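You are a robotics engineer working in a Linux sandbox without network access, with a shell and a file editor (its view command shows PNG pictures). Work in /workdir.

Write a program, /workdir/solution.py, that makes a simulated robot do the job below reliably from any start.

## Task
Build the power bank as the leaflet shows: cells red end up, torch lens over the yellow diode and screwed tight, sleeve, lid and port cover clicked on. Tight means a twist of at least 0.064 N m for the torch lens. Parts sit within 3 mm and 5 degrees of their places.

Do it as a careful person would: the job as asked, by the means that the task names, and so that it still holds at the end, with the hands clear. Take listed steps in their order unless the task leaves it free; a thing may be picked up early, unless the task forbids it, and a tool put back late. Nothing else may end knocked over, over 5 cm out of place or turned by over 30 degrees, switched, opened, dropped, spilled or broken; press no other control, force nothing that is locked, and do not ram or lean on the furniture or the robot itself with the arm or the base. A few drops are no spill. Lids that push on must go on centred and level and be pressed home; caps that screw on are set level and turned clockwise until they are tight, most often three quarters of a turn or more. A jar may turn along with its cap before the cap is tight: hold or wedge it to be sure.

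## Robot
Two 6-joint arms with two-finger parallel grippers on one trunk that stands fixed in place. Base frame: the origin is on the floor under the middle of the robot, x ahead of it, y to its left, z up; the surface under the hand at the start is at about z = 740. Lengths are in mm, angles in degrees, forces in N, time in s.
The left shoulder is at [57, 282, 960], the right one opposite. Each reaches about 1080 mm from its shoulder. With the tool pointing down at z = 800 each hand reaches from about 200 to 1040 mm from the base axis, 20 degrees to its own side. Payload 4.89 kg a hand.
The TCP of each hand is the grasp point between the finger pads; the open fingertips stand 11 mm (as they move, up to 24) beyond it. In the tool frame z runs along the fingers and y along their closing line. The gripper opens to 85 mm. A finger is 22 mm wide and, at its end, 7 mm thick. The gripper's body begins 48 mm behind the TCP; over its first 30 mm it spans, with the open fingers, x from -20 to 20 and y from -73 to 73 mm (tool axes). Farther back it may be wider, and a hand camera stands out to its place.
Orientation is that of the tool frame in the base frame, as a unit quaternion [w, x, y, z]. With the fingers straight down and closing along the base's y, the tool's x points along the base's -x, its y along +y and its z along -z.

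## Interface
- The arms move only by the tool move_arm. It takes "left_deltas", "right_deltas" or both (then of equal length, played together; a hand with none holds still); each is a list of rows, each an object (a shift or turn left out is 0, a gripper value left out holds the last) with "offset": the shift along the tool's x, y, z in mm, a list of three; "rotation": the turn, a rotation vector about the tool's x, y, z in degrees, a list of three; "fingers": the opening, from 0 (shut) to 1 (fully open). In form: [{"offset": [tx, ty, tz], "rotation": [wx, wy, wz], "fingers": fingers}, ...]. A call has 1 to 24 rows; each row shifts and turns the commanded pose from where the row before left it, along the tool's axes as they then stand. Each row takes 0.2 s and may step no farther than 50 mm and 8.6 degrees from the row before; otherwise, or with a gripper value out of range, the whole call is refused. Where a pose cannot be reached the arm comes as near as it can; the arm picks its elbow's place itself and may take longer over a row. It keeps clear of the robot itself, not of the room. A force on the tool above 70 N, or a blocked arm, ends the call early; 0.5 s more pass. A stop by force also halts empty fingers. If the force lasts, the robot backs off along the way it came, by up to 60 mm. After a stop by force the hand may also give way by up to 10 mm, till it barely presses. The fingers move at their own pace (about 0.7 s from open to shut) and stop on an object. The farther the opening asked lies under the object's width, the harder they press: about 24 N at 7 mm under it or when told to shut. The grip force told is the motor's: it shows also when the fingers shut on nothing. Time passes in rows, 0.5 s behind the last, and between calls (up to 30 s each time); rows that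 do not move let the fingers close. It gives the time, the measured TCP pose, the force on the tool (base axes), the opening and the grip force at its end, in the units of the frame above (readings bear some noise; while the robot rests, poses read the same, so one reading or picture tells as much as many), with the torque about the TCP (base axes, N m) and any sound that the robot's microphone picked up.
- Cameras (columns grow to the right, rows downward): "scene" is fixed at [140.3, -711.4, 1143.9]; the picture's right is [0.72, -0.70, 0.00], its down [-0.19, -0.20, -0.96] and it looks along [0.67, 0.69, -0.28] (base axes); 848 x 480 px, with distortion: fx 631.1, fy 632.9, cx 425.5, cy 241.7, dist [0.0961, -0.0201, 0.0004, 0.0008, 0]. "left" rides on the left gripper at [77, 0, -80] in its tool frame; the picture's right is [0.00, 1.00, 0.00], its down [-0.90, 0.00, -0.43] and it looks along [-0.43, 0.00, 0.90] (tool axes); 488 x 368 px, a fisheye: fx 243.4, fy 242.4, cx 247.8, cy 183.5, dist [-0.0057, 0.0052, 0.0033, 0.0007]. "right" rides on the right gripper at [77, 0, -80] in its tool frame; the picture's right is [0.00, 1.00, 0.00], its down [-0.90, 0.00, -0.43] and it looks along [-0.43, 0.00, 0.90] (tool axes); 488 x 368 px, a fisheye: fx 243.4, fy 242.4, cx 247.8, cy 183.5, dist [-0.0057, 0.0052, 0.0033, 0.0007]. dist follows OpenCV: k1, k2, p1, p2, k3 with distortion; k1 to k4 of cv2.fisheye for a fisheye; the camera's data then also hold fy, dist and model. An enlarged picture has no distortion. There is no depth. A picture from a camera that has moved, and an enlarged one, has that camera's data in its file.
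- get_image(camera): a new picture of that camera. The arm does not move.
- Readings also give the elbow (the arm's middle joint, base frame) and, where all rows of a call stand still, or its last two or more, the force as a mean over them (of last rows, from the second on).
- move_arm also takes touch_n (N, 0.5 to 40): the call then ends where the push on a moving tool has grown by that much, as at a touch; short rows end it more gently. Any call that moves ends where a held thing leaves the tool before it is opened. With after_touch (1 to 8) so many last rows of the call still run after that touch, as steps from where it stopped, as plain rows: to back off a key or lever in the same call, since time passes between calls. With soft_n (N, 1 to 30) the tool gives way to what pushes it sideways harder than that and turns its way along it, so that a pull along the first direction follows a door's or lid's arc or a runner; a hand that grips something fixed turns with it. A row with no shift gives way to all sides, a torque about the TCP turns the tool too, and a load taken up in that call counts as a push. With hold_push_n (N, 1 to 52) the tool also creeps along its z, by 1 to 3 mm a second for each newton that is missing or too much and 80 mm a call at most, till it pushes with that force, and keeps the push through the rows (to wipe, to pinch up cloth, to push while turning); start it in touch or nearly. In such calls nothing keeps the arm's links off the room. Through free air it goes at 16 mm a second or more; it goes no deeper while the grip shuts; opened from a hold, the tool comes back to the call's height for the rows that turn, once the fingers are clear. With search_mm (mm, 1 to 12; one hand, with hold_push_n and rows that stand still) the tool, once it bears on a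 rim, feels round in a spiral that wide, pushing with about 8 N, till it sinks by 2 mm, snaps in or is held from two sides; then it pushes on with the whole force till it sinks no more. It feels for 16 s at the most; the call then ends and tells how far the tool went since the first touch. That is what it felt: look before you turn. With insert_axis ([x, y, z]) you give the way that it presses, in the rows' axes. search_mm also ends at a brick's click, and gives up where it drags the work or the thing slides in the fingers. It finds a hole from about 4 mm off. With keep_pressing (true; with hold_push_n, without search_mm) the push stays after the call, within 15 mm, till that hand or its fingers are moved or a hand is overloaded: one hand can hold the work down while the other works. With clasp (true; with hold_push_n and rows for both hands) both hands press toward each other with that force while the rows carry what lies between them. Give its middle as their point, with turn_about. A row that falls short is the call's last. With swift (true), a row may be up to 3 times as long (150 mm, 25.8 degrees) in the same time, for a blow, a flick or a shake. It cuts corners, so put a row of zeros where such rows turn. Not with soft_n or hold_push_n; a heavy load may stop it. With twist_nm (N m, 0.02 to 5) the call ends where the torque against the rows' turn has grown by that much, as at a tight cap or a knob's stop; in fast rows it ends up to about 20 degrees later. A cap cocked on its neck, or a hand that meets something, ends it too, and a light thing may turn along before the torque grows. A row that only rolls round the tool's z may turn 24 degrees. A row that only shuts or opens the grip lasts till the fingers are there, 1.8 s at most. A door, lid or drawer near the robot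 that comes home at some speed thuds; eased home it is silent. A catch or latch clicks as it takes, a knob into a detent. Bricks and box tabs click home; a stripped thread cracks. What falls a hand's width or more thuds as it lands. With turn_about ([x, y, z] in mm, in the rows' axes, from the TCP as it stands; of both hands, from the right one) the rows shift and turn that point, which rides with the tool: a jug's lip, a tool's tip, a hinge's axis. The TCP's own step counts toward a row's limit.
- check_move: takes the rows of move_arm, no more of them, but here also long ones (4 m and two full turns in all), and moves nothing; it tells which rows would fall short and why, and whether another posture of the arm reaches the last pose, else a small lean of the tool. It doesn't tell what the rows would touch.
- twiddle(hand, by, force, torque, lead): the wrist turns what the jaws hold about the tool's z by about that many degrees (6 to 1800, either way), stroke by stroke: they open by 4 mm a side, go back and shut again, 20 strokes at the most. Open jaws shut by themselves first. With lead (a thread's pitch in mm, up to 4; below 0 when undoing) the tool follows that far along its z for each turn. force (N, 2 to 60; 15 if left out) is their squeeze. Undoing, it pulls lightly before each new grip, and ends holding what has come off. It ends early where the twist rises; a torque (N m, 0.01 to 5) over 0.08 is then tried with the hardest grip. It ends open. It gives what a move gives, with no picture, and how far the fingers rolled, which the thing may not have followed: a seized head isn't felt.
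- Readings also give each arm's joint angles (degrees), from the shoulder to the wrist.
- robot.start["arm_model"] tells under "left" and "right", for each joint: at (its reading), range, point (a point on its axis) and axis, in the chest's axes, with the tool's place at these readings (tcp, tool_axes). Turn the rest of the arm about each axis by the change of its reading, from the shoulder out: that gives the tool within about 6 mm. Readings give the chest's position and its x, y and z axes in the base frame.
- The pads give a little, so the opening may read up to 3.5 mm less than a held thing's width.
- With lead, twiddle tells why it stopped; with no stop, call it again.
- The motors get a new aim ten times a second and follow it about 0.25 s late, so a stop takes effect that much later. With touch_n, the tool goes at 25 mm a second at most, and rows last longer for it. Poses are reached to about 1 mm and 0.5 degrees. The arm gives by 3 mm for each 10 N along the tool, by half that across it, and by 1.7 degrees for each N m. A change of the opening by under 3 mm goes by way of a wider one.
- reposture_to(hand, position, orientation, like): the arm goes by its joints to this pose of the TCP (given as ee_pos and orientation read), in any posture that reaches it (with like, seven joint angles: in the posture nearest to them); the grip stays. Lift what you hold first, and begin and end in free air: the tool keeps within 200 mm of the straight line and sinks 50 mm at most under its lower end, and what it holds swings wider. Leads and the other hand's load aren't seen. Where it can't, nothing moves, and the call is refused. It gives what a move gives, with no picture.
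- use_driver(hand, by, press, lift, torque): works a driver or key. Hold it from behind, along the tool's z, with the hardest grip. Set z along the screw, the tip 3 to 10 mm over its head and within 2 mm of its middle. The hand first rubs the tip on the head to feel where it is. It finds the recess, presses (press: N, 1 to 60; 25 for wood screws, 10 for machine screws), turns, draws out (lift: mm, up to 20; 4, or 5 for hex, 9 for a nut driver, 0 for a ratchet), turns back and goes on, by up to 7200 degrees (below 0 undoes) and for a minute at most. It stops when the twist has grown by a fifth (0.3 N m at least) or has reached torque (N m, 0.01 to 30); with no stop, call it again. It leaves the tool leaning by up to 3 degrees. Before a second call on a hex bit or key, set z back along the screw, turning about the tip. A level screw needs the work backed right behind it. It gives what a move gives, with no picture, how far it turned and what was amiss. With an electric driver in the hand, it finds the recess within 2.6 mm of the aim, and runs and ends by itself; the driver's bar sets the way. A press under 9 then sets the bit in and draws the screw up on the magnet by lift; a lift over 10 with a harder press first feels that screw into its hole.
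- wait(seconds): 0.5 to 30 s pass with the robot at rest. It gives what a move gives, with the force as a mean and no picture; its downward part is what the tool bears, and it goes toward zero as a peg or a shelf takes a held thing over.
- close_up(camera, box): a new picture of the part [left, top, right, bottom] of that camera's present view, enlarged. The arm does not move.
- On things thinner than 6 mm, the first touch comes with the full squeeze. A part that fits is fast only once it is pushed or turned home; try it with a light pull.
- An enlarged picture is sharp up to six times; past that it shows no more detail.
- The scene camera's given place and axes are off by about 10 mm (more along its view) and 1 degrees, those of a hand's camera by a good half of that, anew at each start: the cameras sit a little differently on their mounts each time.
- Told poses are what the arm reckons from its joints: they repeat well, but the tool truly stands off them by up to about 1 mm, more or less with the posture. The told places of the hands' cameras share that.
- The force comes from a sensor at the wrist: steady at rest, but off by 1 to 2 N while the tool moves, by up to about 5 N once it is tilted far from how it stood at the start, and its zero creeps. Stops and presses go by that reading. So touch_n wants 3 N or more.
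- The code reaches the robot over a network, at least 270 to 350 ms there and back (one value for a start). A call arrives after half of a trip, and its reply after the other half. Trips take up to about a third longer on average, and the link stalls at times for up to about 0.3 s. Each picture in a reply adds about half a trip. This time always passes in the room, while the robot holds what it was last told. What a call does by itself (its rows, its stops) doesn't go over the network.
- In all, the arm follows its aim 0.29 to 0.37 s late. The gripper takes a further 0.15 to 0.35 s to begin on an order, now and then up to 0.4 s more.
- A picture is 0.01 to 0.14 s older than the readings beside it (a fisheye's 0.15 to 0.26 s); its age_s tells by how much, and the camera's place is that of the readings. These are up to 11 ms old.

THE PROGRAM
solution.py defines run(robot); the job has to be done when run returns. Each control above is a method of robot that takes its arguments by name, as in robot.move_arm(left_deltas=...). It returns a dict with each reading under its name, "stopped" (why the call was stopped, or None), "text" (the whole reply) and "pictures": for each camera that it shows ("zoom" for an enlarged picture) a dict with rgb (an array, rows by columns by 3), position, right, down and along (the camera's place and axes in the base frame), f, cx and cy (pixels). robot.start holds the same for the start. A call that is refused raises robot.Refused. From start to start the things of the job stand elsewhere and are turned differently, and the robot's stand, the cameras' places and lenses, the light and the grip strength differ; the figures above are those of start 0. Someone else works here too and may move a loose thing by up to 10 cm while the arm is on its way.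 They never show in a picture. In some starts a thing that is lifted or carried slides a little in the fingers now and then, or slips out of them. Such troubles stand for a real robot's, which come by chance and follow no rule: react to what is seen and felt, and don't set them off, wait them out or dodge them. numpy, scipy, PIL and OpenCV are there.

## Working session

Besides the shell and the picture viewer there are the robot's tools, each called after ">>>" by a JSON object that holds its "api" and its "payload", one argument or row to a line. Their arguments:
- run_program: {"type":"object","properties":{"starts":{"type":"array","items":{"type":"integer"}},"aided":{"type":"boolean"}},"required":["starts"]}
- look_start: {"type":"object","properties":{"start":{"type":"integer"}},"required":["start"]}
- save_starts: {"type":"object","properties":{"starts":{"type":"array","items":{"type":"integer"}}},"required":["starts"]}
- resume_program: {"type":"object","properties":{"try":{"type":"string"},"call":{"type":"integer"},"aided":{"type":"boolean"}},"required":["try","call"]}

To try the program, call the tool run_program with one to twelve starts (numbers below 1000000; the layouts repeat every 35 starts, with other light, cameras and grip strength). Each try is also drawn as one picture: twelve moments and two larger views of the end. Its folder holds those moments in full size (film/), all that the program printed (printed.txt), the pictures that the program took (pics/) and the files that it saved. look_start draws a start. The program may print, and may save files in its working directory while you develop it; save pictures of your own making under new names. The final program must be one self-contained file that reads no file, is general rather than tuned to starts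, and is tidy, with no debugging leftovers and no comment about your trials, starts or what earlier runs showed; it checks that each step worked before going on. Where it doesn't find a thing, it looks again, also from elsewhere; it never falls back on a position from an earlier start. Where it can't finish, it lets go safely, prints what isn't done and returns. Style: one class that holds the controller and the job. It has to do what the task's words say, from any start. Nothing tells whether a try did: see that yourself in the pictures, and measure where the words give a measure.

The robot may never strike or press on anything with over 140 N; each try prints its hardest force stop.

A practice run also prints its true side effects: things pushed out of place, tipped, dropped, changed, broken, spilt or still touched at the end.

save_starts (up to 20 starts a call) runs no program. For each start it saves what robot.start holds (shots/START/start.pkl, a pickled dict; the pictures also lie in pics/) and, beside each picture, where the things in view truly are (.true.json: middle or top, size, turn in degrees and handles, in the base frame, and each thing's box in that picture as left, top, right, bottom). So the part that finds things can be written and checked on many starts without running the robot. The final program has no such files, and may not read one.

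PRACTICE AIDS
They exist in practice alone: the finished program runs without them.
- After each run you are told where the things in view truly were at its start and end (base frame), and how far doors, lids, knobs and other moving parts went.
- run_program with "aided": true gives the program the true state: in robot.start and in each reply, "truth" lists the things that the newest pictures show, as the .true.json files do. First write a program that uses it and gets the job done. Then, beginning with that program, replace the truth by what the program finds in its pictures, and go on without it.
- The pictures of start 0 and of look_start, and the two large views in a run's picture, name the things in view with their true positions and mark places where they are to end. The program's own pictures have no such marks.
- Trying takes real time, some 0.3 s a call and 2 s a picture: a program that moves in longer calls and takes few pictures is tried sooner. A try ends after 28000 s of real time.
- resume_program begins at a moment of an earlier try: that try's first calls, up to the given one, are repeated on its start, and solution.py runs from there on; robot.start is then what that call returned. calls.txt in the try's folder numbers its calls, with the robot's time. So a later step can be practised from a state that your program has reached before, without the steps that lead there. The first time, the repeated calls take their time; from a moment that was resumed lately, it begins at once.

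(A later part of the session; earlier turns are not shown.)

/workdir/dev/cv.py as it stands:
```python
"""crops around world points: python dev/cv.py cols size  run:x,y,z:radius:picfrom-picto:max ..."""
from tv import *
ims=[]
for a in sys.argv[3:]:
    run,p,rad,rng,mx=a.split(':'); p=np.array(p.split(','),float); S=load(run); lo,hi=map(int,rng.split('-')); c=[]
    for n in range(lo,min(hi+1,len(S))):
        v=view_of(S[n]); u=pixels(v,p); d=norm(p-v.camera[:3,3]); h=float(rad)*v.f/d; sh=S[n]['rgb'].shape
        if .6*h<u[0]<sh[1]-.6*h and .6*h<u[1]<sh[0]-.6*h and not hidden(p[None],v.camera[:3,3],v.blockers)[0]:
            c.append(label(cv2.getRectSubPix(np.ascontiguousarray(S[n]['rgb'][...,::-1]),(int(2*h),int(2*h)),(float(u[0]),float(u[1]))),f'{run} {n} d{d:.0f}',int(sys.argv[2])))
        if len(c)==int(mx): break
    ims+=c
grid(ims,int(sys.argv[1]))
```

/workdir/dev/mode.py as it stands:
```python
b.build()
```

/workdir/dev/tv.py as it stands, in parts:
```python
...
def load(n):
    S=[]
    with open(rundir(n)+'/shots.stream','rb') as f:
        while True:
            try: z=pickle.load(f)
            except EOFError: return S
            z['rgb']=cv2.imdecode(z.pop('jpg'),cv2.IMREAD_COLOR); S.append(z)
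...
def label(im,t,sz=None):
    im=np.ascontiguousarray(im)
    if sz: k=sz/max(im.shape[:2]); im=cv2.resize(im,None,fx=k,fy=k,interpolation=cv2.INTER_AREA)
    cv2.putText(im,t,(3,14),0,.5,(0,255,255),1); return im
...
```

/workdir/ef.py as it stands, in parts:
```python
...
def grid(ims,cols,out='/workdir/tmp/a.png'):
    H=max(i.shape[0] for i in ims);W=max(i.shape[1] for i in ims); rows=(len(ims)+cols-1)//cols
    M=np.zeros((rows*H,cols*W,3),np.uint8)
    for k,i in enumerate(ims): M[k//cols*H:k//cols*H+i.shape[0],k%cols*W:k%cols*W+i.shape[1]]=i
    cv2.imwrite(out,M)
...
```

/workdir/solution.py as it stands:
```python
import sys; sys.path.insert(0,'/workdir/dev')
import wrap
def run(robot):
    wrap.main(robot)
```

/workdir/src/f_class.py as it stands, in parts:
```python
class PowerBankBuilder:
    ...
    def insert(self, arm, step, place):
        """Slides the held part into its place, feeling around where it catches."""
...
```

```bash
cd /workdir; cp solution.py dev/wrapper_solution.py; cp dev/core.py solution.py; wc solution.py
```

```text
 1137  7139 57679 solution.py
```

>>> {"api": "run_program", "payload": {
  "starts": [49,44,48]
}}

```text
start 49: the program ran to its end; ended at 916 s after 332 calls; force stops 0; side effects: none; picture: runs/031_start49/film.png
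truly, at the start (base frame, mm): minus plate middle [810.0, -250.0, 757.0], turned -90.0 degrees; deep cell holder middle [715.0, -292.0, 760.0], turned -133.0 degrees; battery cell middle [795.0, 205.0, 780.0], turned -90.0 degrees; battery cell middle [795.0, 163.0, 780.0], turned -43.0 degrees; battery cell middle [795.0, 121.0, 780.0], turned 4.0 degrees; battery cell middle [795.0, 79.0, 780.0], turned 51.0 degrees; battery cell middle [795.0, 37.0, 780.0], turned 98.0 degrees; battery cell middle [855.0, 205.0, 780.0], turned 145.0 degrees; battery cell middle [855.0, 163.0, 780.0], turned -168.0 degrees; battery cell middle [855.0, 121.0, 780.0], turned -121.0 degrees; battery cell middle [855.0, 79.0, 780.0], turned -74.0 degrees; battery cell middle [855.0, 37.0, 780.0], turned -27.0 degrees; shallow cell holder middle [892.0, -250.0, 758.0], turned -90.0 degrees; plus plate middle [892.0, -390.0, 757.0], turned -90.0 degrees; circuit board middle [975.0, -250.0, 760.0], turned -90.0 degrees; case sleeve middle [965.0, 190.0, 785.0], turned -90.0 degrees
truly, at the end (base frame, mm): minus plate middle [915.0, -94.0, 753.0], turned -90.0 degrees; deep cell holder middle [915.0, -95.0, 769.0], turned -90.0 degrees; battery cell middle [904.0, -138.0, 786.0], turned -115.0 degrees; battery cell middle [903.0, -95.0, 786.0], turned -72.0 degrees; battery cell middle [904.0, -53.0, 786.0], turned -6.0 degrees; battery cell middle [925.0, -117.0, 786.0], turned 29.0 degrees; battery cell middle [926.0, -74.0, 786.0], turned 74.0 degrees; battery cell middle [904.0, -117.0, 786.0], turned 132.0 degrees; battery cell middle [904.0, -74.0, 786.0], turned 159.0 degrees; battery cell middle [925.0, -139.0, 786.0], turned -156.0 degrees; battery cell middle [925.0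, -96.0, 786.0], turned -113.0 degrees; shallow cell holder middle [915.0, -95.0, 819.0], turned -90.0 degrees; plus plate middle [914.0, -95.0, 822.0], turned 90.0 degrees; circuit board middle [914.0, -96.0, 826.0], turned -90.0 degrees; case sleeve middle [915.0, -95.0, 795.0], turned -90.0 degrees; top lid middle [915.0, -95.0, 836.0], turned -90.0 degrees
Trying again: the cell left the fingers.
The power bank is built.

start 44: the program ran to its end; ended at 1995 s after 895 calls; force stops 0; side effects: none; picture: runs/031_start44/film.png
truly, at the start (base frame, mm): minus plate middle [760.0, -200.0, 757.0], turned -90.0 degrees; deep cell holder middle [760.0, -340.0, 763.0], turned -90.0 degrees; battery cell middle [745.0, 255.0, 780.0], turned -90.0 degrees; battery cell middle [745.0, 213.0, 780.0], turned -43.0 degrees; battery cell middle [745.0, 171.0, 780.0], turned 4.0 degrees; battery cell middle [745.0, 129.0, 780.0], turned 51.0 degrees; battery cell middle [745.0, 87.0, 780.0], turned 98.0 degrees; battery cell middle [805.0, 255.0, 780.0], turned 145.0 degrees; battery cell middle [805.0, 213.0, 780.0], turned -168.0 degrees; battery cell middle [805.0, 171.0, 780.0], turned -121.0 degrees; battery cell middle [805.0, 129.0, 780.0], turned -74.0 degrees; battery cell middle [805.0, 87.0, 780.0], turned -27.0 degrees; shallow cell holder middle [707.0, -73.0, 758.0], turned 27.0 degrees; plus plate middle [842.0, -340.0, 757.0], turned -90.0 degrees; circuit board middle [925.0, -200.0, 760.0], turned -90.0 degrees; case sleeve middle [915.0, 240.0, 785.0], turned -90.0 degrees
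truly, at the end (base frame, mm): minus plate middle [865.0, -45.0, 753.0], turned -90.0 degrees; deep cell holder middle [865.0, -45.0, 769.0], turned -90.0 degrees; battery cell middle [855.0, -46.0, 786.0], turned -119.0 degrees; battery cell middle [854.0, -24.0, 786.0], turned -62.0 degrees; battery cell middle [876.0, -88.0, 786.0], turned -22.0 degrees; battery cell middle [876.0, -45.0, 786.0], turned 46.0 degrees; battery cell middle [875.0, -23.0, 786.0], turned 90.0 degrees; battery cell middle [805.0, 232.0, 775.0], turned 180.0 degrees; battery cell middle [854.0, -2.0, 786.0], turned -178.0 degrees; battery cell middle [876.0, -67.0, 786.0], turned -138.0 degrees; battery cell middle [778.0, 140.0, 757.0], turned -176.0 degrees; battery cell middle [875.0, -2.0, 786.0], turned -47.0 degrees; shallow cell holder middle [707.0, -73.0, 758.0], turned 27.0 degrees; plus plate middle [842.0, -340.0, 757.0], turned -90.0 degrees; circuit board middle [925.0, -200.0, 760.0], turned -90.0 degrees; case sleeve middle [915.0, 240.0, 785.0], turned -90.0 degrees
Trying again: the cell left the fingers.
Trying again: the cell left the fingers.
Stopped: the cell was not found. Not done: cell, cell, shallow holder, plus plate, circuit board, sleeve, lid, torch lens, port cover.

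start 48: the program ran to its end; ended at 771 s after 310 calls; force stops 0; side effects: none; picture: runs/031_start48/film.png
truly, at the start (base frame, mm): minus plate middle [760.0, -200.0, 757.0], turned -90.0 degrees; deep cell holder middle [660.0, -331.0, 760.0], turned 167.0 degrees; battery cell middle [745.0, 255.0, 780.0], turned -90.0 degrees; battery cell middle [745.0, 213.0, 780.0], turned -43.0 degrees; battery cell middle [745.0, 171.0, 780.0], turned 4.0 degrees; battery cell middle [745.0, 129.0, 780.0], turned 51.0 degrees; battery cell middle [745.0, 87.0, 780.0], turned 98.0 degrees; battery cell middle [805.0, 255.0, 780.0], turned 145.0 degrees; battery cell middle [805.0, 213.0, 780.0], turned -168.0 degrees; battery cell middle [805.0, 171.0, 780.0], turned -121.0 degrees; battery cell middle [805.0, 129.0, 780.0], turned -74.0 degrees; battery cell middle [805.0, 87.0, 780.0], turned -27.0 degrees; shallow cell holder middle [710.0, -85.0, 758.0], turned 164.0 degrees; plus plate middle [842.0, -340.0, 757.0], turned -90.0 degrees; circuit board middle [925.0, -200.0, 760.0], turned -90.0 degrees; case sleeve middle [915.0, 240.0, 785.0], turned -90.0 degrees
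truly, at the end (base frame, mm): minus plate middle [865.0, -45.0, 753.0], turned -90.0 degrees; deep cell holder middle [865.0, -46.0, 769.0], turned -90.0 degrees; battery cell middle [853.0, -88.0, 786.0], turned -119.0 degrees; battery cell middle [854.0, -46.0, 786.0], turned -25.0 degrees; battery cell middle [854.0, -3.0, 786.0], turned -19.0 degrees; battery cell middle [875.0, -67.0, 786.0], turned 32.0 degrees; battery cell middle [876.0, -24.0, 786.0], turned 90.0 degrees; battery cell middle [854.0, -67.0, 786.0], turned 118.0 degrees; battery cell middle [854.0, -24.0, 786.0], turned -154.0 degrees; battery cell middle [875.0, -89.0, 786.0], turned -157.0 degrees; battery cell middle [876.0, -46.0, 786.0], turned -111.0 degrees; battery cell middle [875.0, -3.0, 786.0], turned -40.0 degrees; shallow cell holder middle [865.0, -46.0, 819.0], turned -90.0 degrees; plus plate middle [865.0, -46.0, 822.0], turned -91.0 degrees; circuit board middle [865.0, -46.0, 826.0], turned -91.0 degrees; case sleeve middle [865.0, -46.0, 795.0], turned -91.0 degrees
Trying again: the cell left the fingers.
Trying again: the torch lens was not where it had been seen.
Trying again: the torch lens was not where it had been seen.
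Trying again: the torch lens was not where it had been seen.
Trying again: the torch lens was not where it had been seen.
Trying again: the torch lens was not where it had been seen.
Trying again: the torch lens was not where it had been seen.
Trying again: the torch lens was not where it had been seen.
Trying again: the torch lens was not where it had been seen.
Stopped: the torch lens could not be fitted. Not done: torch lens, port cover.
```

```bash
cd /workdir; cp dev/wrapper_solution.py solution.py; ls runs/031_start48 runs/031_start48/pics | tail -22; python - <<'EOF'
import sys,glob,cv2; sys.path.insert(0,'/workdir/dev')
from tv import *
F=sorted(glob.glob('runs/031_start48/pics/*.png')); print(len(F)); grid([label(cv2.imread(f),f.split('/')[-1],320) for f in F[-8:]],4)
EOF
```

```text
331_zoom.json
331_zoom.png
333_zoom.json
333_zoom.png
335_zoom.json
335_zoom.png
338_zoom.json
338_zoom.png
340_zoom.json
340_zoom.png
342_zoom.json
342_zoom.png
344_zoom.json
344_zoom.png
346_zoom.json
346_zoom.png
348_zoom.json
348_zoom.png
351_zoom.json
351_zoom.png
353_zoom.json
353_zoom.png
100
```

View /workdir/tmp/a.png

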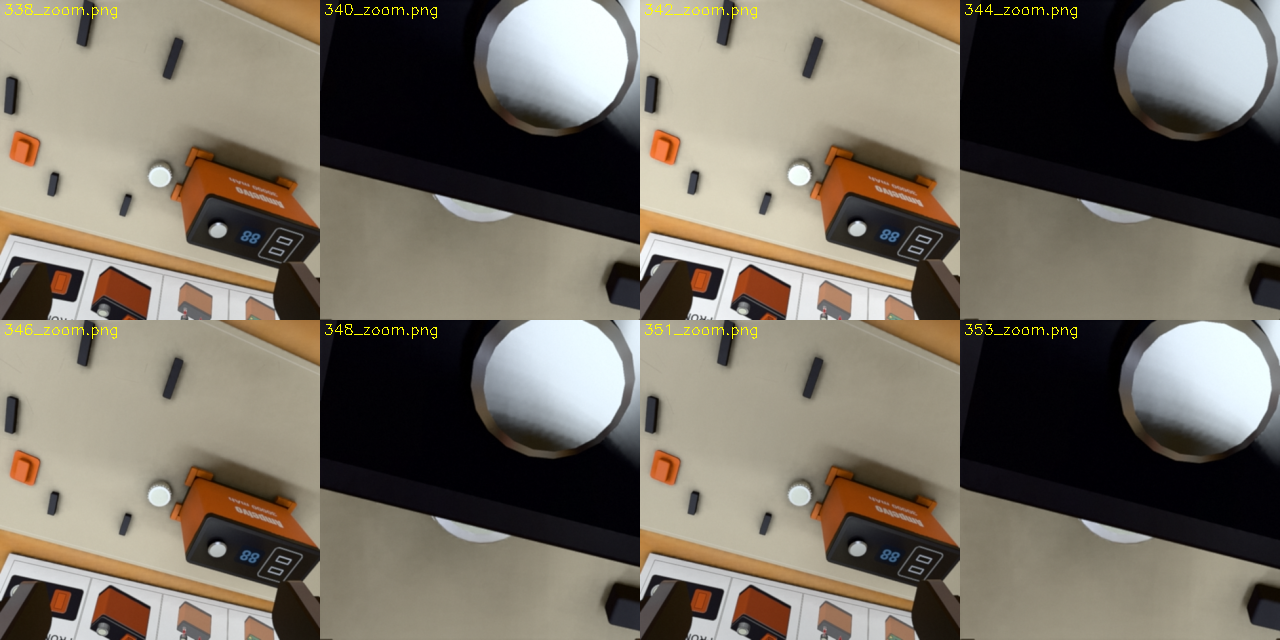

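```bash
cd /workdir; sed -i 's/names\*4/names*3/' dev/mode_stats.py; cp dev/mode_stats.py dev/mode.py
```

```text
(no output)
```

>>> {"api": "run_program", "payload": {
  "starts": [0,9,13,17,18,21],
  "aided": true
}}

```text
start 0: the program ran to its end; ended at 882 s after 315 calls; force stops 0; side effects: none; picture: runs/032_start0/film.png
truly, at the start (base frame, mm): minus plate middle [760.0, -200.0, 757.0], turned -90.0 degrees; deep cell holder middle [755.0, -356.0, 763.0], turned -87.0 degrees; battery cell middle [745.0, 255.0, 780.0], turned -90.0 degrees; battery cell middle [745.0, 213.0, 780.0], turned -43.0 degrees; battery cell middle [745.0, 171.0, 780.0], turned 4.0 degrees; battery cell middle [745.0, 129.0, 780.0], turned 51.0 degrees; battery cell middle [745.0, 87.0, 780.0], turned 98.0 degrees; battery cell middle [805.0, 255.0, 780.0], turned 145.0 degrees; battery cell middle [805.0, 213.0, 780.0], turned -168.0 degrees; battery cell middle [805.0, 171.0, 780.0], turned -121.0 degrees; battery cell middle [805.0, 129.0, 780.0], turned -74.0 degrees; battery cell middle [805.0, 87.0, 780.0], turned -27.0 degrees; shallow cell holder middle [634.0, -77.0, 750.0], turned 63.0 degrees; plus plate middle [842.0, -340.0, 757.0], turned -90.0 degrees; circuit board middle [925.0, -200.0, 760.0], turned -90.0 degrees; case sleeve middle [915.0, 240.0, 785.0], turned -90.0 degrees
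truly, at the end (base frame, mm): minus plate middle [790.0, -154.0, 754.0], turned -93.0 degrees; deep cell holder middle [842.0, -65.0, 791.0], turned -73.0 degrees; battery cell middle [745.0, 255.0, 780.0], turned -90.0 degrees; battery cell middle [778.0, 243.0, 757.0], turned -3.0 degrees; battery cell middle [776.0, 157.0, 757.0], turned -4.0 degrees; battery cell middle [745.0, 129.0, 780.0], turned 51.0 degrees; battery cell middle [745.0, 87.0, 780.0], turned 97.0 degrees; battery cell middle [804.0, 254.0, 780.0], turned 149.0 degrees; battery cell middle [805.0, 213.0, 780.0], turned -168.0 degrees; battery cell middle [804.0, 170.0, 780.0], turned -122.0 degrees; battery cell middle [838.0, 64.0, 780.0], turned -98.0 degrees; battery cell middle [839.0, 44.0, 780.0], turned -44.0 degrees; shallow cell holder middle [803.0, -46.0, 765.0], turned 82.0 degrees; plus plate middle [825.0, -51.0, 761.0], turned -90.0 degrees; circuit board middle [809.0, -41.0, 752.0], turned -90.0 degrees; case sleeve middle [888.0, 81.0, 785.0], turned -89.0 degrees
(test drop sleeve 3 )
(test drop lid 6 )
(test drop torch lens 10 )
(test drop port cover 10 )
(test drop circuit board 6 )
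(test drop plus plate 6 )
(test drop minus plate 4 )
(test drop shallow holder 3 )
(test drop sleeve 6 )
(test drop lid 5 )
(test drop circuit board 6 )
(test drop plus plate 11 )
(test drop minus plate 3 )
(test drop shallow holder 5 )
(test drop deep holder 3 )
(test drop sleeve 5 )
(test drop minus plate 6 )
(test drop shallow holder 9 )
(test drop deep holder 10 )
(test drop cell 5 )
(test drop cell 5 )
(test drop cell 6 )
(test drop cell 6 )
calls 315 pics 99 real s 1023 cpu 61

start 9: the program ran to its end; ended at 700 s after 263 calls; force stops 0; side effects: none; picture: runs/032_start9/film.png
truly, at the start (base frame, mm): minus plate middle [760.0, -200.0, 757.0], turned -90.0 degrees; deep cell holder middle [760.0, -340.0, 763.0], turned -90.0 degrees; battery cell middle [745.0, 255.0, 780.0], turned -90.0 degrees; battery cell middle [745.0, 213.0, 780.0], turned -43.0 degrees; battery cell middle [745.0, 171.0, 780.0], turned 4.0 degrees; battery cell middle [745.0, 129.0, 780.0], turned 51.0 degrees; battery cell middle [745.0, 87.0, 780.0], turned 98.0 degrees; battery cell middle [805.0, 255.0, 780.0], turned 145.0 degrees; battery cell middle [805.0, 213.0, 780.0], turned -168.0 degrees; battery cell middle [805.0, 171.0, 780.0], turned -121.0 degrees; battery cell middle [805.0, 129.0, 780.0], turned -74.0 degrees; battery cell middle [805.0, 87.0, 780.0], turned -27.0 degrees; shallow cell holder middle [707.0, -73.0, 758.0], turned 27.0 degrees; plus plate middle [842.0, -340.0, 757.0], turned -90.0 degrees; circuit board middle [925.0, -200.0, 760.0], turned -90.0 degrees; case sleeve middle [915.0, 240.0, 785.0], turned -90.0 degrees
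truly, at the end (base frame, mm): minus plate middle [832.0, -49.0, 758.0], turned -85.0 degrees; deep cell holder middle [794.0, -58.0, 771.0], turned -82.0 degrees; battery cell middle [745.0, 255.0, 780.0], turned -88.0 degrees; battery cell middle [745.0, 213.0, 780.0], turned -43.0 degrees; battery cell middle [745.0, 171.0, 780.0], turned 4.0 degrees; battery cell middle [811.0, -9.0, 770.0], turned 153.0 degrees; battery cell middle [745.0, 87.0, 780.0], turned 98.0 degrees; battery cell middle [805.0, 255.0, 780.0], turned 145.0 degrees; battery cell middle [805.0, 213.0, 780.0], turned -168.0 degrees; battery cell middle [805.0, 171.0, 780.0], turned -121.0 degrees; battery cell middle [900.0, -24.0, 778.0], turned 175.0 degrees; battery cell middle [805.0, 87.0, 780.0], turned -27.0 degrees; shallow cell holder middle [834.0, -85.0, 770.0], turned 98.0 degrees; plus plate middle [854.0, -193.0, 749.0], turned -92.0 degrees; circuit board middle [896.0, -127.0, 761.0], turned -90.0 degrees; case sleeve middle [893.0, 141.0, 774.0], turned -107.0 degrees
(test drop sleeve 6 )
(test drop lid 6 )
(test drop torch lens 12 )
(test drop port cover 6 )
(test drop circuit board 6 )
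(test drop plus plate 8 )
(test drop minus plate 11 )
(test drop shallow holder 8 )
(test drop deep holder 13 )
(test drop port cover 10 )
(test drop shallow holder 10 )
(test drop cell 6 )
(test drop cell 3 )
(test drop cell 8 )
(test drop cell 3 )
calls 263 pics 92 real s 694 cpu 55

start 13: the program ran to its end; ended at 718 s after 269 calls; force stops 0; side effects: none; picture: runs/032_start13/film.png
truly, at the start (base frame, mm): minus plate middle [760.0, -200.0, 757.0], turned -90.0 degrees; deep cell holder middle [660.0, -331.0, 760.0], turned 167.0 degrees; battery cell middle [745.0, 255.0, 780.0], turned -90.0 degrees; battery cell middle [745.0, 213.0, 780.0], turned -43.0 degrees; battery cell middle [745.0, 171.0, 780.0], turned 4.0 degrees; battery cell middle [745.0, 129.0, 780.0], turned 51.0 degrees; battery cell middle [745.0, 87.0, 780.0], turned 98.0 degrees; battery cell middle [805.0, 255.0, 780.0], turned 145.0 degrees; battery cell middle [805.0, 213.0, 780.0], turned -168.0 degrees; battery cell middle [805.0, 171.0, 780.0], turned -121.0 degrees; battery cell middle [805.0, 129.0, 780.0], turned -74.0 degrees; battery cell middle [805.0, 87.0, 780.0], turned -27.0 degrees; shallow cell holder middle [710.0, -85.0, 758.0], turned 164.0 degrees; plus plate middle [842.0, -340.0, 757.0], turned -90.0 degrees; circuit board middle [925.0, -200.0, 760.0], turned -90.0 degrees; case sleeve middle [915.0, 240.0, 785.0], turned -90.0 degrees
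truly, at the end (base frame, mm): minus plate middle [866.0, -44.0, 758.0], turned -90.0 degrees; deep cell holder middle [642.0, -194.0, 755.0], turned 139.0 degrees; battery cell middle [745.0, 255.0, 780.0], turned -90.0 degrees; battery cell middle [756.0, 150.0, 775.0], turned -89.0 degrees; battery cell middle [745.0, 171.0, 780.0], turned 4.0 degrees; battery cell middle [745.0, 129.0, 780.0], turned 53.0 degrees; battery cell middle [885.0, 41.0, 757.0], turned -122.0 degrees; battery cell middle [743.0, -31.0, 757.0], turned 56.0 degrees; battery cell middle [805.0, 213.0, 780.0], turned -168.0 degrees; battery cell middle [804.0, 171.0, 781.0], turned -121.0 degrees; battery cell middle [805.0, 129.0, 780.0], turned -75.0 degrees; battery cell middle [776.0, 74.0, 757.0], turned -170.0 degrees; shallow cell holder middle [819.0, -51.0, 764.0], turned 81.0 degrees; plus plate middle [861.0, -130.0, 766.0], turned -87.0 degrees; circuit board middle [901.0, -148.0, 760.0], turned -87.0 degrees; case sleeve middle [859.0, 123.0, 792.0], turned -88.0 degrees
(test drop sleeve 7 )
(test drop torch lens 6 )
(test drop port cover 7 )
(test drop circuit board 5 )
(test drop plus plate 10 )
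(test drop minus plate 11 )
(test drop shallow holder 8 )
(test drop deep holder 4 )
(test drop shallow holder 5 )
(test drop deep holder 6 )
(test drop shallow holder 5 )
(test drop cell 10 )
(test drop cell 3 )
(test drop cell 6 )
(test drop cell 10 )
calls 269 pics 94 real s 776 cpu 60

start 17: the program ran to its end; ended at 756 s after 278 calls; force stops 0; side effects: none; picture: runs/032_start17/film.png
truly, at the start (base frame, mm): minus plate middle [760.0, -200.0, 757.0], turned -90.0 degrees; deep cell holder middle [825.0, -195.0, 763.0], turned -86.0 degrees; battery cell middle [755.0, 297.0, 780.0], turned -66.0 degrees; battery cell middle [745.0, 213.0, 780.0], turned -43.0 degrees; battery cell middle [745.0, 171.0, 780.0], turned 4.0 degrees; battery cell middle [745.0, 129.0, 780.0], turned 51.0 degrees; battery cell middle [745.0, 87.0, 780.0], turned 98.0 degrees; battery cell middle [805.0, 255.0, 780.0], turned 145.0 degrees; battery cell middle [805.0, 213.0, 780.0], turned -168.0 degrees; battery cell middle [805.0, 171.0, 780.0], turned -121.0 degrees; battery cell middle [805.0, 129.0, 780.0], turned -74.0 degrees; battery cell middle [805.0, 87.0, 780.0], turned -27.0 degrees; shallow cell holder middle [694.0, -59.0, 756.0], turned 34.0 degrees; plus plate middle [842.0, -340.0, 757.0], turned -90.0 degrees; circuit board middle [925.0, -200.0, 760.0], turned -90.0 degrees; case sleeve middle [915.0, 240.0, 785.0], turned -90.0 degrees
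truly, at the end (base frame, mm): minus plate middle [867.0, -45.0, 753.0], turned -90.0 degrees; deep cell holder middle [862.0, -46.0, 780.0], turned -95.0 degrees; battery cell middle [755.0, 297.0, 780.0], turned -66.0 degrees; battery cell middle [457.0, 257.0, 749.0], turned -170.0 degrees; battery cell middle [745.0, 171.0, 780.0], turned 4.0 degrees; battery cell middle [921.0, -26.0, 757.0], turned -19.0 degrees; battery cell middle [745.0, 87.0, 780.0], turned 98.0 degrees; battery cell middle [805.0, 255.0, 780.0], turned 145.0 degrees; battery cell middle [805.0, 213.0, 780.0], turned -168.0 degrees; battery cell middle [805.0, 171.0, 780.0], turned -121.0 degrees; battery cell middle [884.0, 81.0, 769.0], turned 26.0 degrees; battery cell middle [805.0, 87.0, 780.0], turned -34.0 degrees; shallow cell holder middle [761.0, -54.0, 758.0], turned 43.0 degrees; plus plate middle [841.0, -298.0, 757.0], turned -82.0 degrees; circuit board middle [913.0, -135.0, 758.0], turned -110.0 degrees; case sleeve middle [875.0, 157.0, 791.0], turned -106.0 degrees
(test drop sleeve 6 )
(test drop torch lens 8 )
(test drop port cover 8 )
(test drop plus plate 6 )
(test drop minus plate 10 )
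(test drop shallow holder 10 )
(test drop deep holder 3 )
(test drop torch lens 9 )
(test drop circuit board 4 )
(test drop shallow holder 6 )
(test drop deep holder 8 )
(test drop circuit board 6 )
(test drop shallow holder 5 )
(test drop cell 6 )
(test drop cell 5 )
(test drop cell 3 )
(test drop cell 10 )
calls 278 pics 92 real s 821 cpu 60

start 18: the program ran to its end; ended at 792 s after 293 calls; force stops 0; side effects: none; picture: runs/032_start18/film.png
truly, at the start (base frame, mm): minus plate middle [760.0, -200.0, 757.0], turned -90.0 degrees; deep cell holder middle [623.0, -313.0, 755.0], turned 87.0 degrees; battery cell middle [745.0, 255.0, 780.0], turned -90.0 degrees; battery cell middle [745.0, 213.0, 780.0], turned -43.0 degrees; battery cell middle [745.0, 171.0, 780.0], turned 4.0 degrees; battery cell middle [745.0, 129.0, 780.0], turned 51.0 degrees; battery cell middle [745.0, 87.0, 780.0], turned 98.0 degrees; battery cell middle [805.0, 255.0, 780.0], turned 145.0 degrees; battery cell middle [805.0, 213.0, 780.0], turned -168.0 degrees; battery cell middle [805.0, 171.0, 780.0], turned -121.0 degrees; battery cell middle [805.0, 129.0, 780.0], turned -74.0 degrees; battery cell middle [852.0, 62.0, 780.0], turned -119.0 degrees; shallow cell holder middle [710.0, 5.0, 758.0], turned 49.0 degrees; plus plate middle [842.0, -340.0, 757.0], turned -90.0 degrees; circuit board middle [925.0, -200.0, 760.0], turned -90.0 degrees; case sleeve middle [915.0, 240.0, 785.0], turned -90.0 degrees
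truly, at the end (base frame, mm): minus plate middle [785.0, -173.0, 755.0], turned -94.0 degrees; deep cell holder middle [798.0, -146.0, 768.0], turned 87.0 degrees; battery cell middle [774.0, 275.0, 757.0], turned -4.0 degrees; battery cell middle [745.0, 213.0, 780.0], turned -43.0 degrees; battery cell middle [745.0, 172.0, 780.0], turned 11.0 degrees; battery cell middle [745.0, 129.0, 780.0], turned 51.0 degrees; battery cell middle [986.0, -126.0, 757.0], turned -52.0 degrees; battery cell middle [805.0, 255.0, 780.0], turned 145.0 degrees; battery cell middle [849.0, 170.0, 757.0], turned 151.0 degrees; battery cell middle [843.0, 81.0, 757.0], turned 145.0 degrees; battery cell middle [806.0, 130.0, 780.0], turned -79.0 degrees; battery cell middle [853.0, 60.0, 780.0], turned -118.0 degrees; shallow cell holder middle [819.0, -33.0, 763.0], turned 90.0 degrees; plus plate middle [866.0, -44.0, 753.0], turned -90.0 degrees; circuit board middle [903.0, -163.0, 757.0], turned -71.0 degrees; case sleeve middle [905.0, 175.0, 785.0], turned -91.0 degrees
(test drop sleeve 5 )
(test drop lid 10 )
(test drop torch lens 4 )
(test drop port cover 8 )
(test drop circuit board 3 )
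(test drop plus plate 7 )
(test drop minus plate 5 )
(test drop shallow holder 10 )
(test drop deep holder 4 )
(test drop sleeve 4 )
(test drop torch lens 10 )
(test drop port cover 5 )
(test drop circuit board 5 )
(test drop plus plate 10 )
(test drop sleeve 3 )
(test drop torch lens 6 )
(test drop deep holder 10 )
(test drop cell 5 )
(test drop cell 6 )
(test drop cell 8 )
(test drop cell 6 )
calls 293 pics 93 real s 771 cpu 59

start 21: the program ran to its end; ended at 758 s after 279 calls; force stops 0; side effects: none; picture: runs/032_start21/film.png
truly, at the start (base frame, mm): minus plate middle [760.0, -200.0, 757.0], turned -90.0 degrees; deep cell holder middle [692.0, -68.0, 762.0], turned -5.0 degrees; battery cell middle [745.0, 255.0, 780.0], turned -90.0 degrees; battery cell middle [745.0, 213.0, 780.0], turned -43.0 degrees; battery cell middle [745.0, 171.0, 780.0], turned 4.0 degrees; battery cell middle [745.0, 129.0, 780.0], turned 51.0 degrees; battery cell middle [745.0, 87.0, 780.0], turned 98.0 degrees; battery cell middle [805.0, 255.0, 780.0], turned 145.0 degrees; battery cell middle [805.0, 213.0, 780.0], turned -168.0 degrees; battery cell middle [805.0, 171.0, 780.0], turned -121.0 degrees; battery cell middle [805.0, 129.0, 780.0], turned -74.0 degrees; battery cell middle [805.0, 87.0, 780.0], turned -27.0 degrees; shallow cell holder middle [842.0, -200.0, 758.0], turned -90.0 degrees; plus plate middle [842.0, -340.0, 757.0], turned -90.0 degrees; circuit board middle [925.0, -200.0, 760.0], turned -90.0 degrees; case sleeve middle [915.0, 240.0, 785.0], turned -90.0 degrees
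truly, at the end (base frame, mm): minus plate middle [792.0, -151.0, 754.0], turned -92.0 degrees; deep cell holder middle [713.0, -76.0, 763.0], turned -5.0 degrees; battery cell middle [745.0, 255.0, 780.0], turned -90.0 degrees; battery cell middle [745.0, 213.0, 780.0], turned -43.0 degrees; battery cell middle [745.0, 171.0, 780.0], turned 4.0 degrees; battery cell middle [775.0, 92.0, 780.0], turned 72.0 degrees; battery cell middle [745.0, 87.0, 780.0], turned 98.0 degrees; battery cell middle [805.0, 255.0, 780.0], turned 145.0 degrees; battery cell middle [935.0, 283.0, 757.0], turned -121.0 degrees; battery cell middle [805.0, 171.0, 780.0], turned -132.0 degrees; battery cell middle [805.0, 129.0, 780.0], turned -74.0 degrees; battery cell middle [805.0, 87.0, 780.0], turned -27.0 degrees; shallow cell holder middle [880.0, -201.0, 758.0], turned -89.0 degrees; plus plate middle [835.0, -158.0, 753.0], turned -91.0 degrees; circuit board middle [932.0, -212.0, 757.0], turned -81.0 degrees; case sleeve middle [865.0, -45.0, 795.0], turned -89.0 degrees
(test drop lid 3 )
(test drop torch lens 3 )
(test drop port cover 7 )
(test drop circuit board 4 )
(test drop plus plate 5 )
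(test drop minus plate 6 )
(test drop shallow holder 6 )
(test drop deep holder 6 )
(test drop sleeve 11 )
(test drop lid 8 )
(test drop torch lens 6 )
(test drop plus plate 6 )
(test drop deep holder 3 )
(test drop torch lens 6 )
(test drop deep holder 4 )
(test drop cell 6 )
(test drop cell 4 )
(test drop cell 6 )
calls 279 pics 93 real s 837 cpu 64
```

```bash
cd /workdir; python - <<'EOF'
import glob,re
rows=[]
for d in sorted(glob.glob('runs/032_*')):
    L=open(d+'/log.txt').read().split('\n'); why=''
    for l in L:
        if 'TROUBLE' in l: why=l.split('TROUBLE')[1].strip()
        if 'left the tool' in l: why='REAL'
        if 'RESULT' in l:
            m=re.match(r'\s*RESULT (.*) pics (\d+) (\d+) at \[(.*?)\] (\w+) (.*)',l)
            T=eval(m.group(6)); at=[round(float(x)) for x in m.group(4).split()]
            rows.append((m.group(1),d.split('start')[1],m.group(2)+'-'+m.group(3),m.group(5),at,[([int(x) for x in c],t) for c,y,t in T],'' if 'left the f' in why else why[-22:]))
for r in sorted(rows):
    if r[3]=='lost' or r[6] or any(t>12 for c,t in r[5]): print(*r)
from collections import Counter
print(Counter((r[0],r[3]) for r in rows))
EOF
grep -c "left the tool" runs/032*/log.txt; grep -c NOPLAN runs/032*/log.txt
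```

```text
cell 0 81-84 lost [800, 120] [([778, 243, 757], 90), ([807, 257, 781], 6)] 
cell 0 86-88 lost [876, -4] [] 
cell 0 90-93 lost [831, 55] [([773, 157, 757], 90)] 
cell 0 95-98 lost [875, -4] [([777, 157, 757], 90)] 
cell 13 75-78 lost [875, -2] [([783, 28, 757], 90)] 
cell 13 80-83 lost [822, 65] [([743, -31, 757], 90), ([776, 74, 757], 90)] 
cell 13 85-88 lost [819, 91] [([756, 150, 775], 90)] 
cell 13 90-93 lost [875, -1] [([885, 41, 757], 90)] 
cell 17 74-77 lost [843, 54] [([885, 81, 769], 66)] 
cell 17 79-82 lost [800, 121] [([457, 257, 749], 90)] 
cell 17 84-86 lost [827, 57] [] 
cell 17 88-91 lost [874, -3] [([921, -26, 757], 90)] 
cell 18 75-78 lost [793, 160] [([774, 275, 757], 90)] 
cell 18 80-82 lost [852, 70] [] 
cell 18 84-87 lost [875, -3] [([985, -126, 757], 90)] 
cell 18 89-92 lost [861, 33] [([849, 170, 757], 90), ([843, 81, 757], 90)] 
cell 21 77-80 lost [852, 71] [([935, 283, 757], 90)] 
cell 21 82-84 lost [833, 102] [] 
cell 21 86-88 lost [850, 23] [] 
cell 21 90-92 lost [805, 86] [] l could not be reached
cell 9 75-78 lost [850, 24] [([811, -9, 770], 64)] 
cell 9 80-82 lost [760, 223] [] 
cell 9 84-87 lost [876, -3] [([900, -25, 778], 105)] 
cell 9 89-91 lost [818, 137] [] 
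circuit board 0 38-38 found [877, -77] [([896, -145, 767], 16)] 
circuit board 0 54-57 lost [864, -45] [([828, -46, 760], 31)] 
circuit board 13 59-59 found [901, -146] [([902, -148, 760], 11)] d could not be reached
circuit board 13 69-69 found [901, -146] [([902, -148, 760], 11)] d could not be reached
circuit board 18 54-54 found [890, -106] [([903, -163, 757], 18)] 
circuit board 21 32-35 lost [902, -135] [([926, -217, 758], 7)] 
circuit board 9 34-37 lost [877, -76] [([896, -127, 761], 2)] 
deep holder 0 46-46 found [755, -356] [([787, -330, 763], 0)] r could not be reached
deep holder 0 76-79 lost [864, -45] [([842, -65, 792], 11)] 
deep holder 13 73-73 found [692, -276] [([642, -194, 755], 0)]  holder was not caught
deep holder 17 62-62 found [864, -45] [([871, -40, 780], 13)] 
deep holder 18 73-73 found [841, -74] [([798, -146, 768], 15)] 
deep holder 9 48-51 lost [865, -45] [([817, -54, 775], 64)] 
lid 0 50-52 lost [865, -46] [] 
lid 13 29-31 lost [915, 101] [] where it had been seen
lid 17 29-29 found [913, 99] [] d could not be reached
lid 17 50-50 found [914, 99] [] d could not be reached
lid 17 64-66 found [914, 99] [] d could not be reached
lid 18 26-28 lost [710, 168] [] 
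lid 21 50-52 lost [864, -45] [] 
lid 9 26-28 lost [826, -1] [] 
minus plate 0 72-72 found [843, -77] [([789, -153, 754], 14)] 
minus plate 13 46-49 lost [864, -44] [([865, -44, 759], 7)] 
minus plate 17 41-44 lost [864, -45] [([866, -45, 753], 0)] 
minus plate 18 40-40 found [823, -106] [([783, -173, 755], 17)] 
minus plate 9 41-44 lost [866, -45] [([861, -46, 770], 6)] 
plus plate 0 59-62 lost [864, -46] [([854, -49, 776], 25)] 
plus plate 13 41-44 lost [864, -44] [([861, -131, 767], 13)] 
plus plate 17 36-39 lost [852, -192] [([847, -275, 769], 21)] 
plus plate 18 56-59 lost [864, -45] [([866, -43, 753], 0)] 
plus plate 21 62-62 found [862, -80] [([834, -158, 756], 15)] 
plus plate 9 66-66 found [854, -193] [([854, -193, 749], 0)] s plate was not caught
plus plate 9 73-73 found [854, -193] [([854, -193, 749], 0)] s plate was not caught
port cover 0 34-36 lost [873, -58] [] 
port cover 13 55-57 lost [861, -178] [] where it had been seen
port cover 17 56-56 found [894, -222] [] where it had been seen
port cover 18 69-69 found [912, -242] [] where it had been seen
port cover 21 58-60 lost [909, -261] [] where it had been seen
port cover 9 62-64 lost [865, -18] [] 
shallow holder 0 74-74 found [865, -46] [([839, -49, 780], 31)] 
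shallow holder 13 71-71 found [864, -44] [([820, -50, 764], 19)] 
shallow holder 18 61-61 found [840, -38] [([819, -34, 763], 14)] where it had been seen
shallow holder 21 41-44 lost [865, -45] [([883, -202, 758], 162)] 
shallow holder 9 68-71 lost [852, -48] [([831, -58, 776], 27)] 
sleeve 13 24-27 lost [884, 62] [([858, 125, 791], 50)] 
sleeve 17 24-27 lost [890, 97] [([875, 159, 791], 19)] 
sleeve 21 24-24 found [915, 241] [([863, 259, 785], 0)] where it had been seen
sleeve 21 66-69 lost [864, -46] [([865, -45, 795], 0)] where it had been seen
sleeve 9 24-24 found [890, 98] [([875, 145, 791], 17)] 
sleeve 9 53-56 lost [886, 141] [([893, 141, 774], 90)] where it had been seen
torch lens 0 30-32 lost [864, -84] [] 
torch lens 13 65-67 lost [866, -190] [] where it had been seen
torch lens 17 52-54 lost [863, -83] [] 
torch lens 21 71-73 lost [873, -110] [] 
torch lens 9 58-60 lost [860, -85] [] where it had been seen
Counter({('cell', 'lost'): 24, ('deep holder', 'found'): 13, ('shallow holder', 'found'): 12, ('sleeve', 'found'): 9, ('circuit board', 'found'): 8, ('torch lens', 'found'): 8, ('port cover', 'found'): 8, ('plus plate', 'found'): 7, ('lid', 'found'): 5, ('torch lens', 'lost'): 5, ('minus plate', 'found'): 5, ('lid', 'lost'): 5, ('port cover', 'lost'): 4, ('plus plate', 'lost'): 4, ('sleeve', 'lost'): 4, ('circuit board', 'lost'): 3, ('minus plate', 'lost'): 3, ('deep holder', 'lost'): 2, ('shallow holder', 'lost'): 2})
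runs/032_start0/log.txt:0
runs/032_start13/log.txt:0
runs/032_start17/log.txt:0
runs/032_start18/log.txt:1
runs/032_start21/log.txt:0
runs/032_start9/log.txt:0
runs/032_start0/log.txt:0
runs/032_start13/log.txt:1
runs/032_start17/log.txt:0
runs/032_start18/log.txt:2
runs/032_start21/log.txt:3
runs/032_start9/log.txt:0
```

```bash
cd /workdir; python - <<'EOF'
import sys; sys.path.insert(0,'/workdir/dev')
from tv import *
ims=[]
for run,ns in [('0',[50,30,34]),('13',[29,55,65]),('17',[52]),('18',[26]),('21',[50,58,71]),('9',[26,62,58])]:
    S=load('32/'+run)
    for n in ns: ims.append(label(S[n]['rgb'][...,::-1],f'{run} {n}',330))
grid(ims,5)
EOF
```

```text
(no output)
```

View /workdir/tmp/a.png

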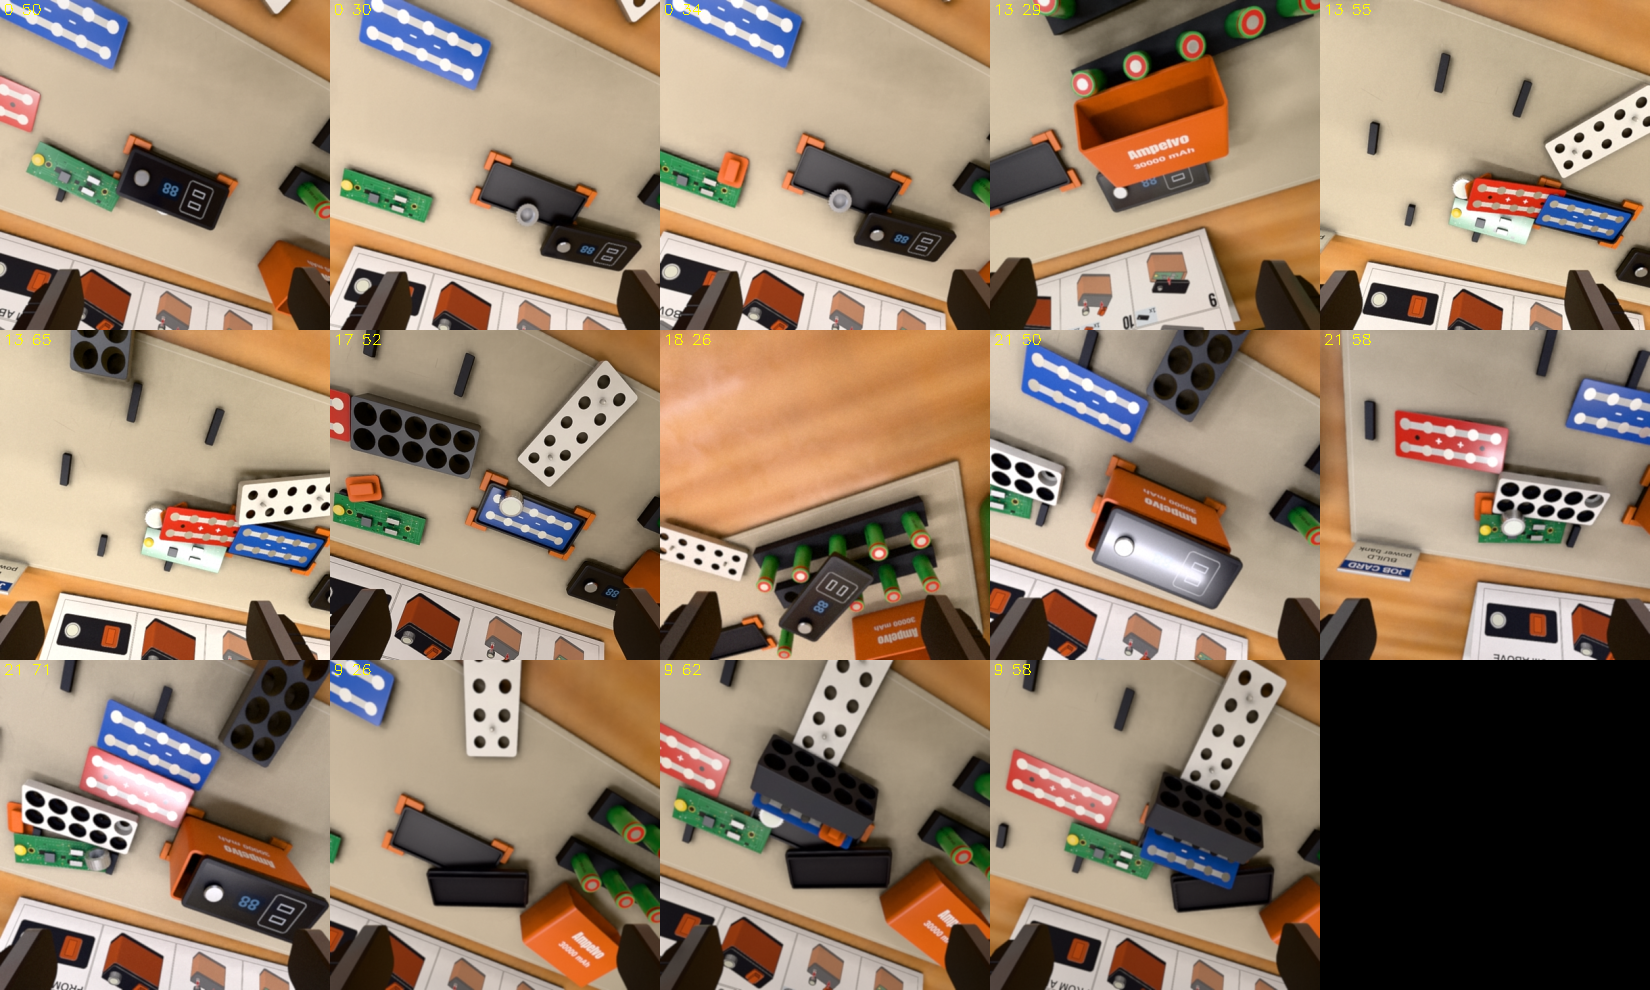

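```bash
cd /workdir; python dev/cv.py 5 300 32/13:743,-31,757:45:81-83:2 32/13:756,150,775:45:86-88:1 32/17:885,81,769:45:75-77:1 32/17:457,257,749:45:80-82:1 32/0:778,243,757:45:82-84:2 32/9:893,141,774:85:54-56:3 32/21:883,-202,758:70:42-44:2 32/0:893,-45,760:25:30-32:3
```

```text
(no output)
```

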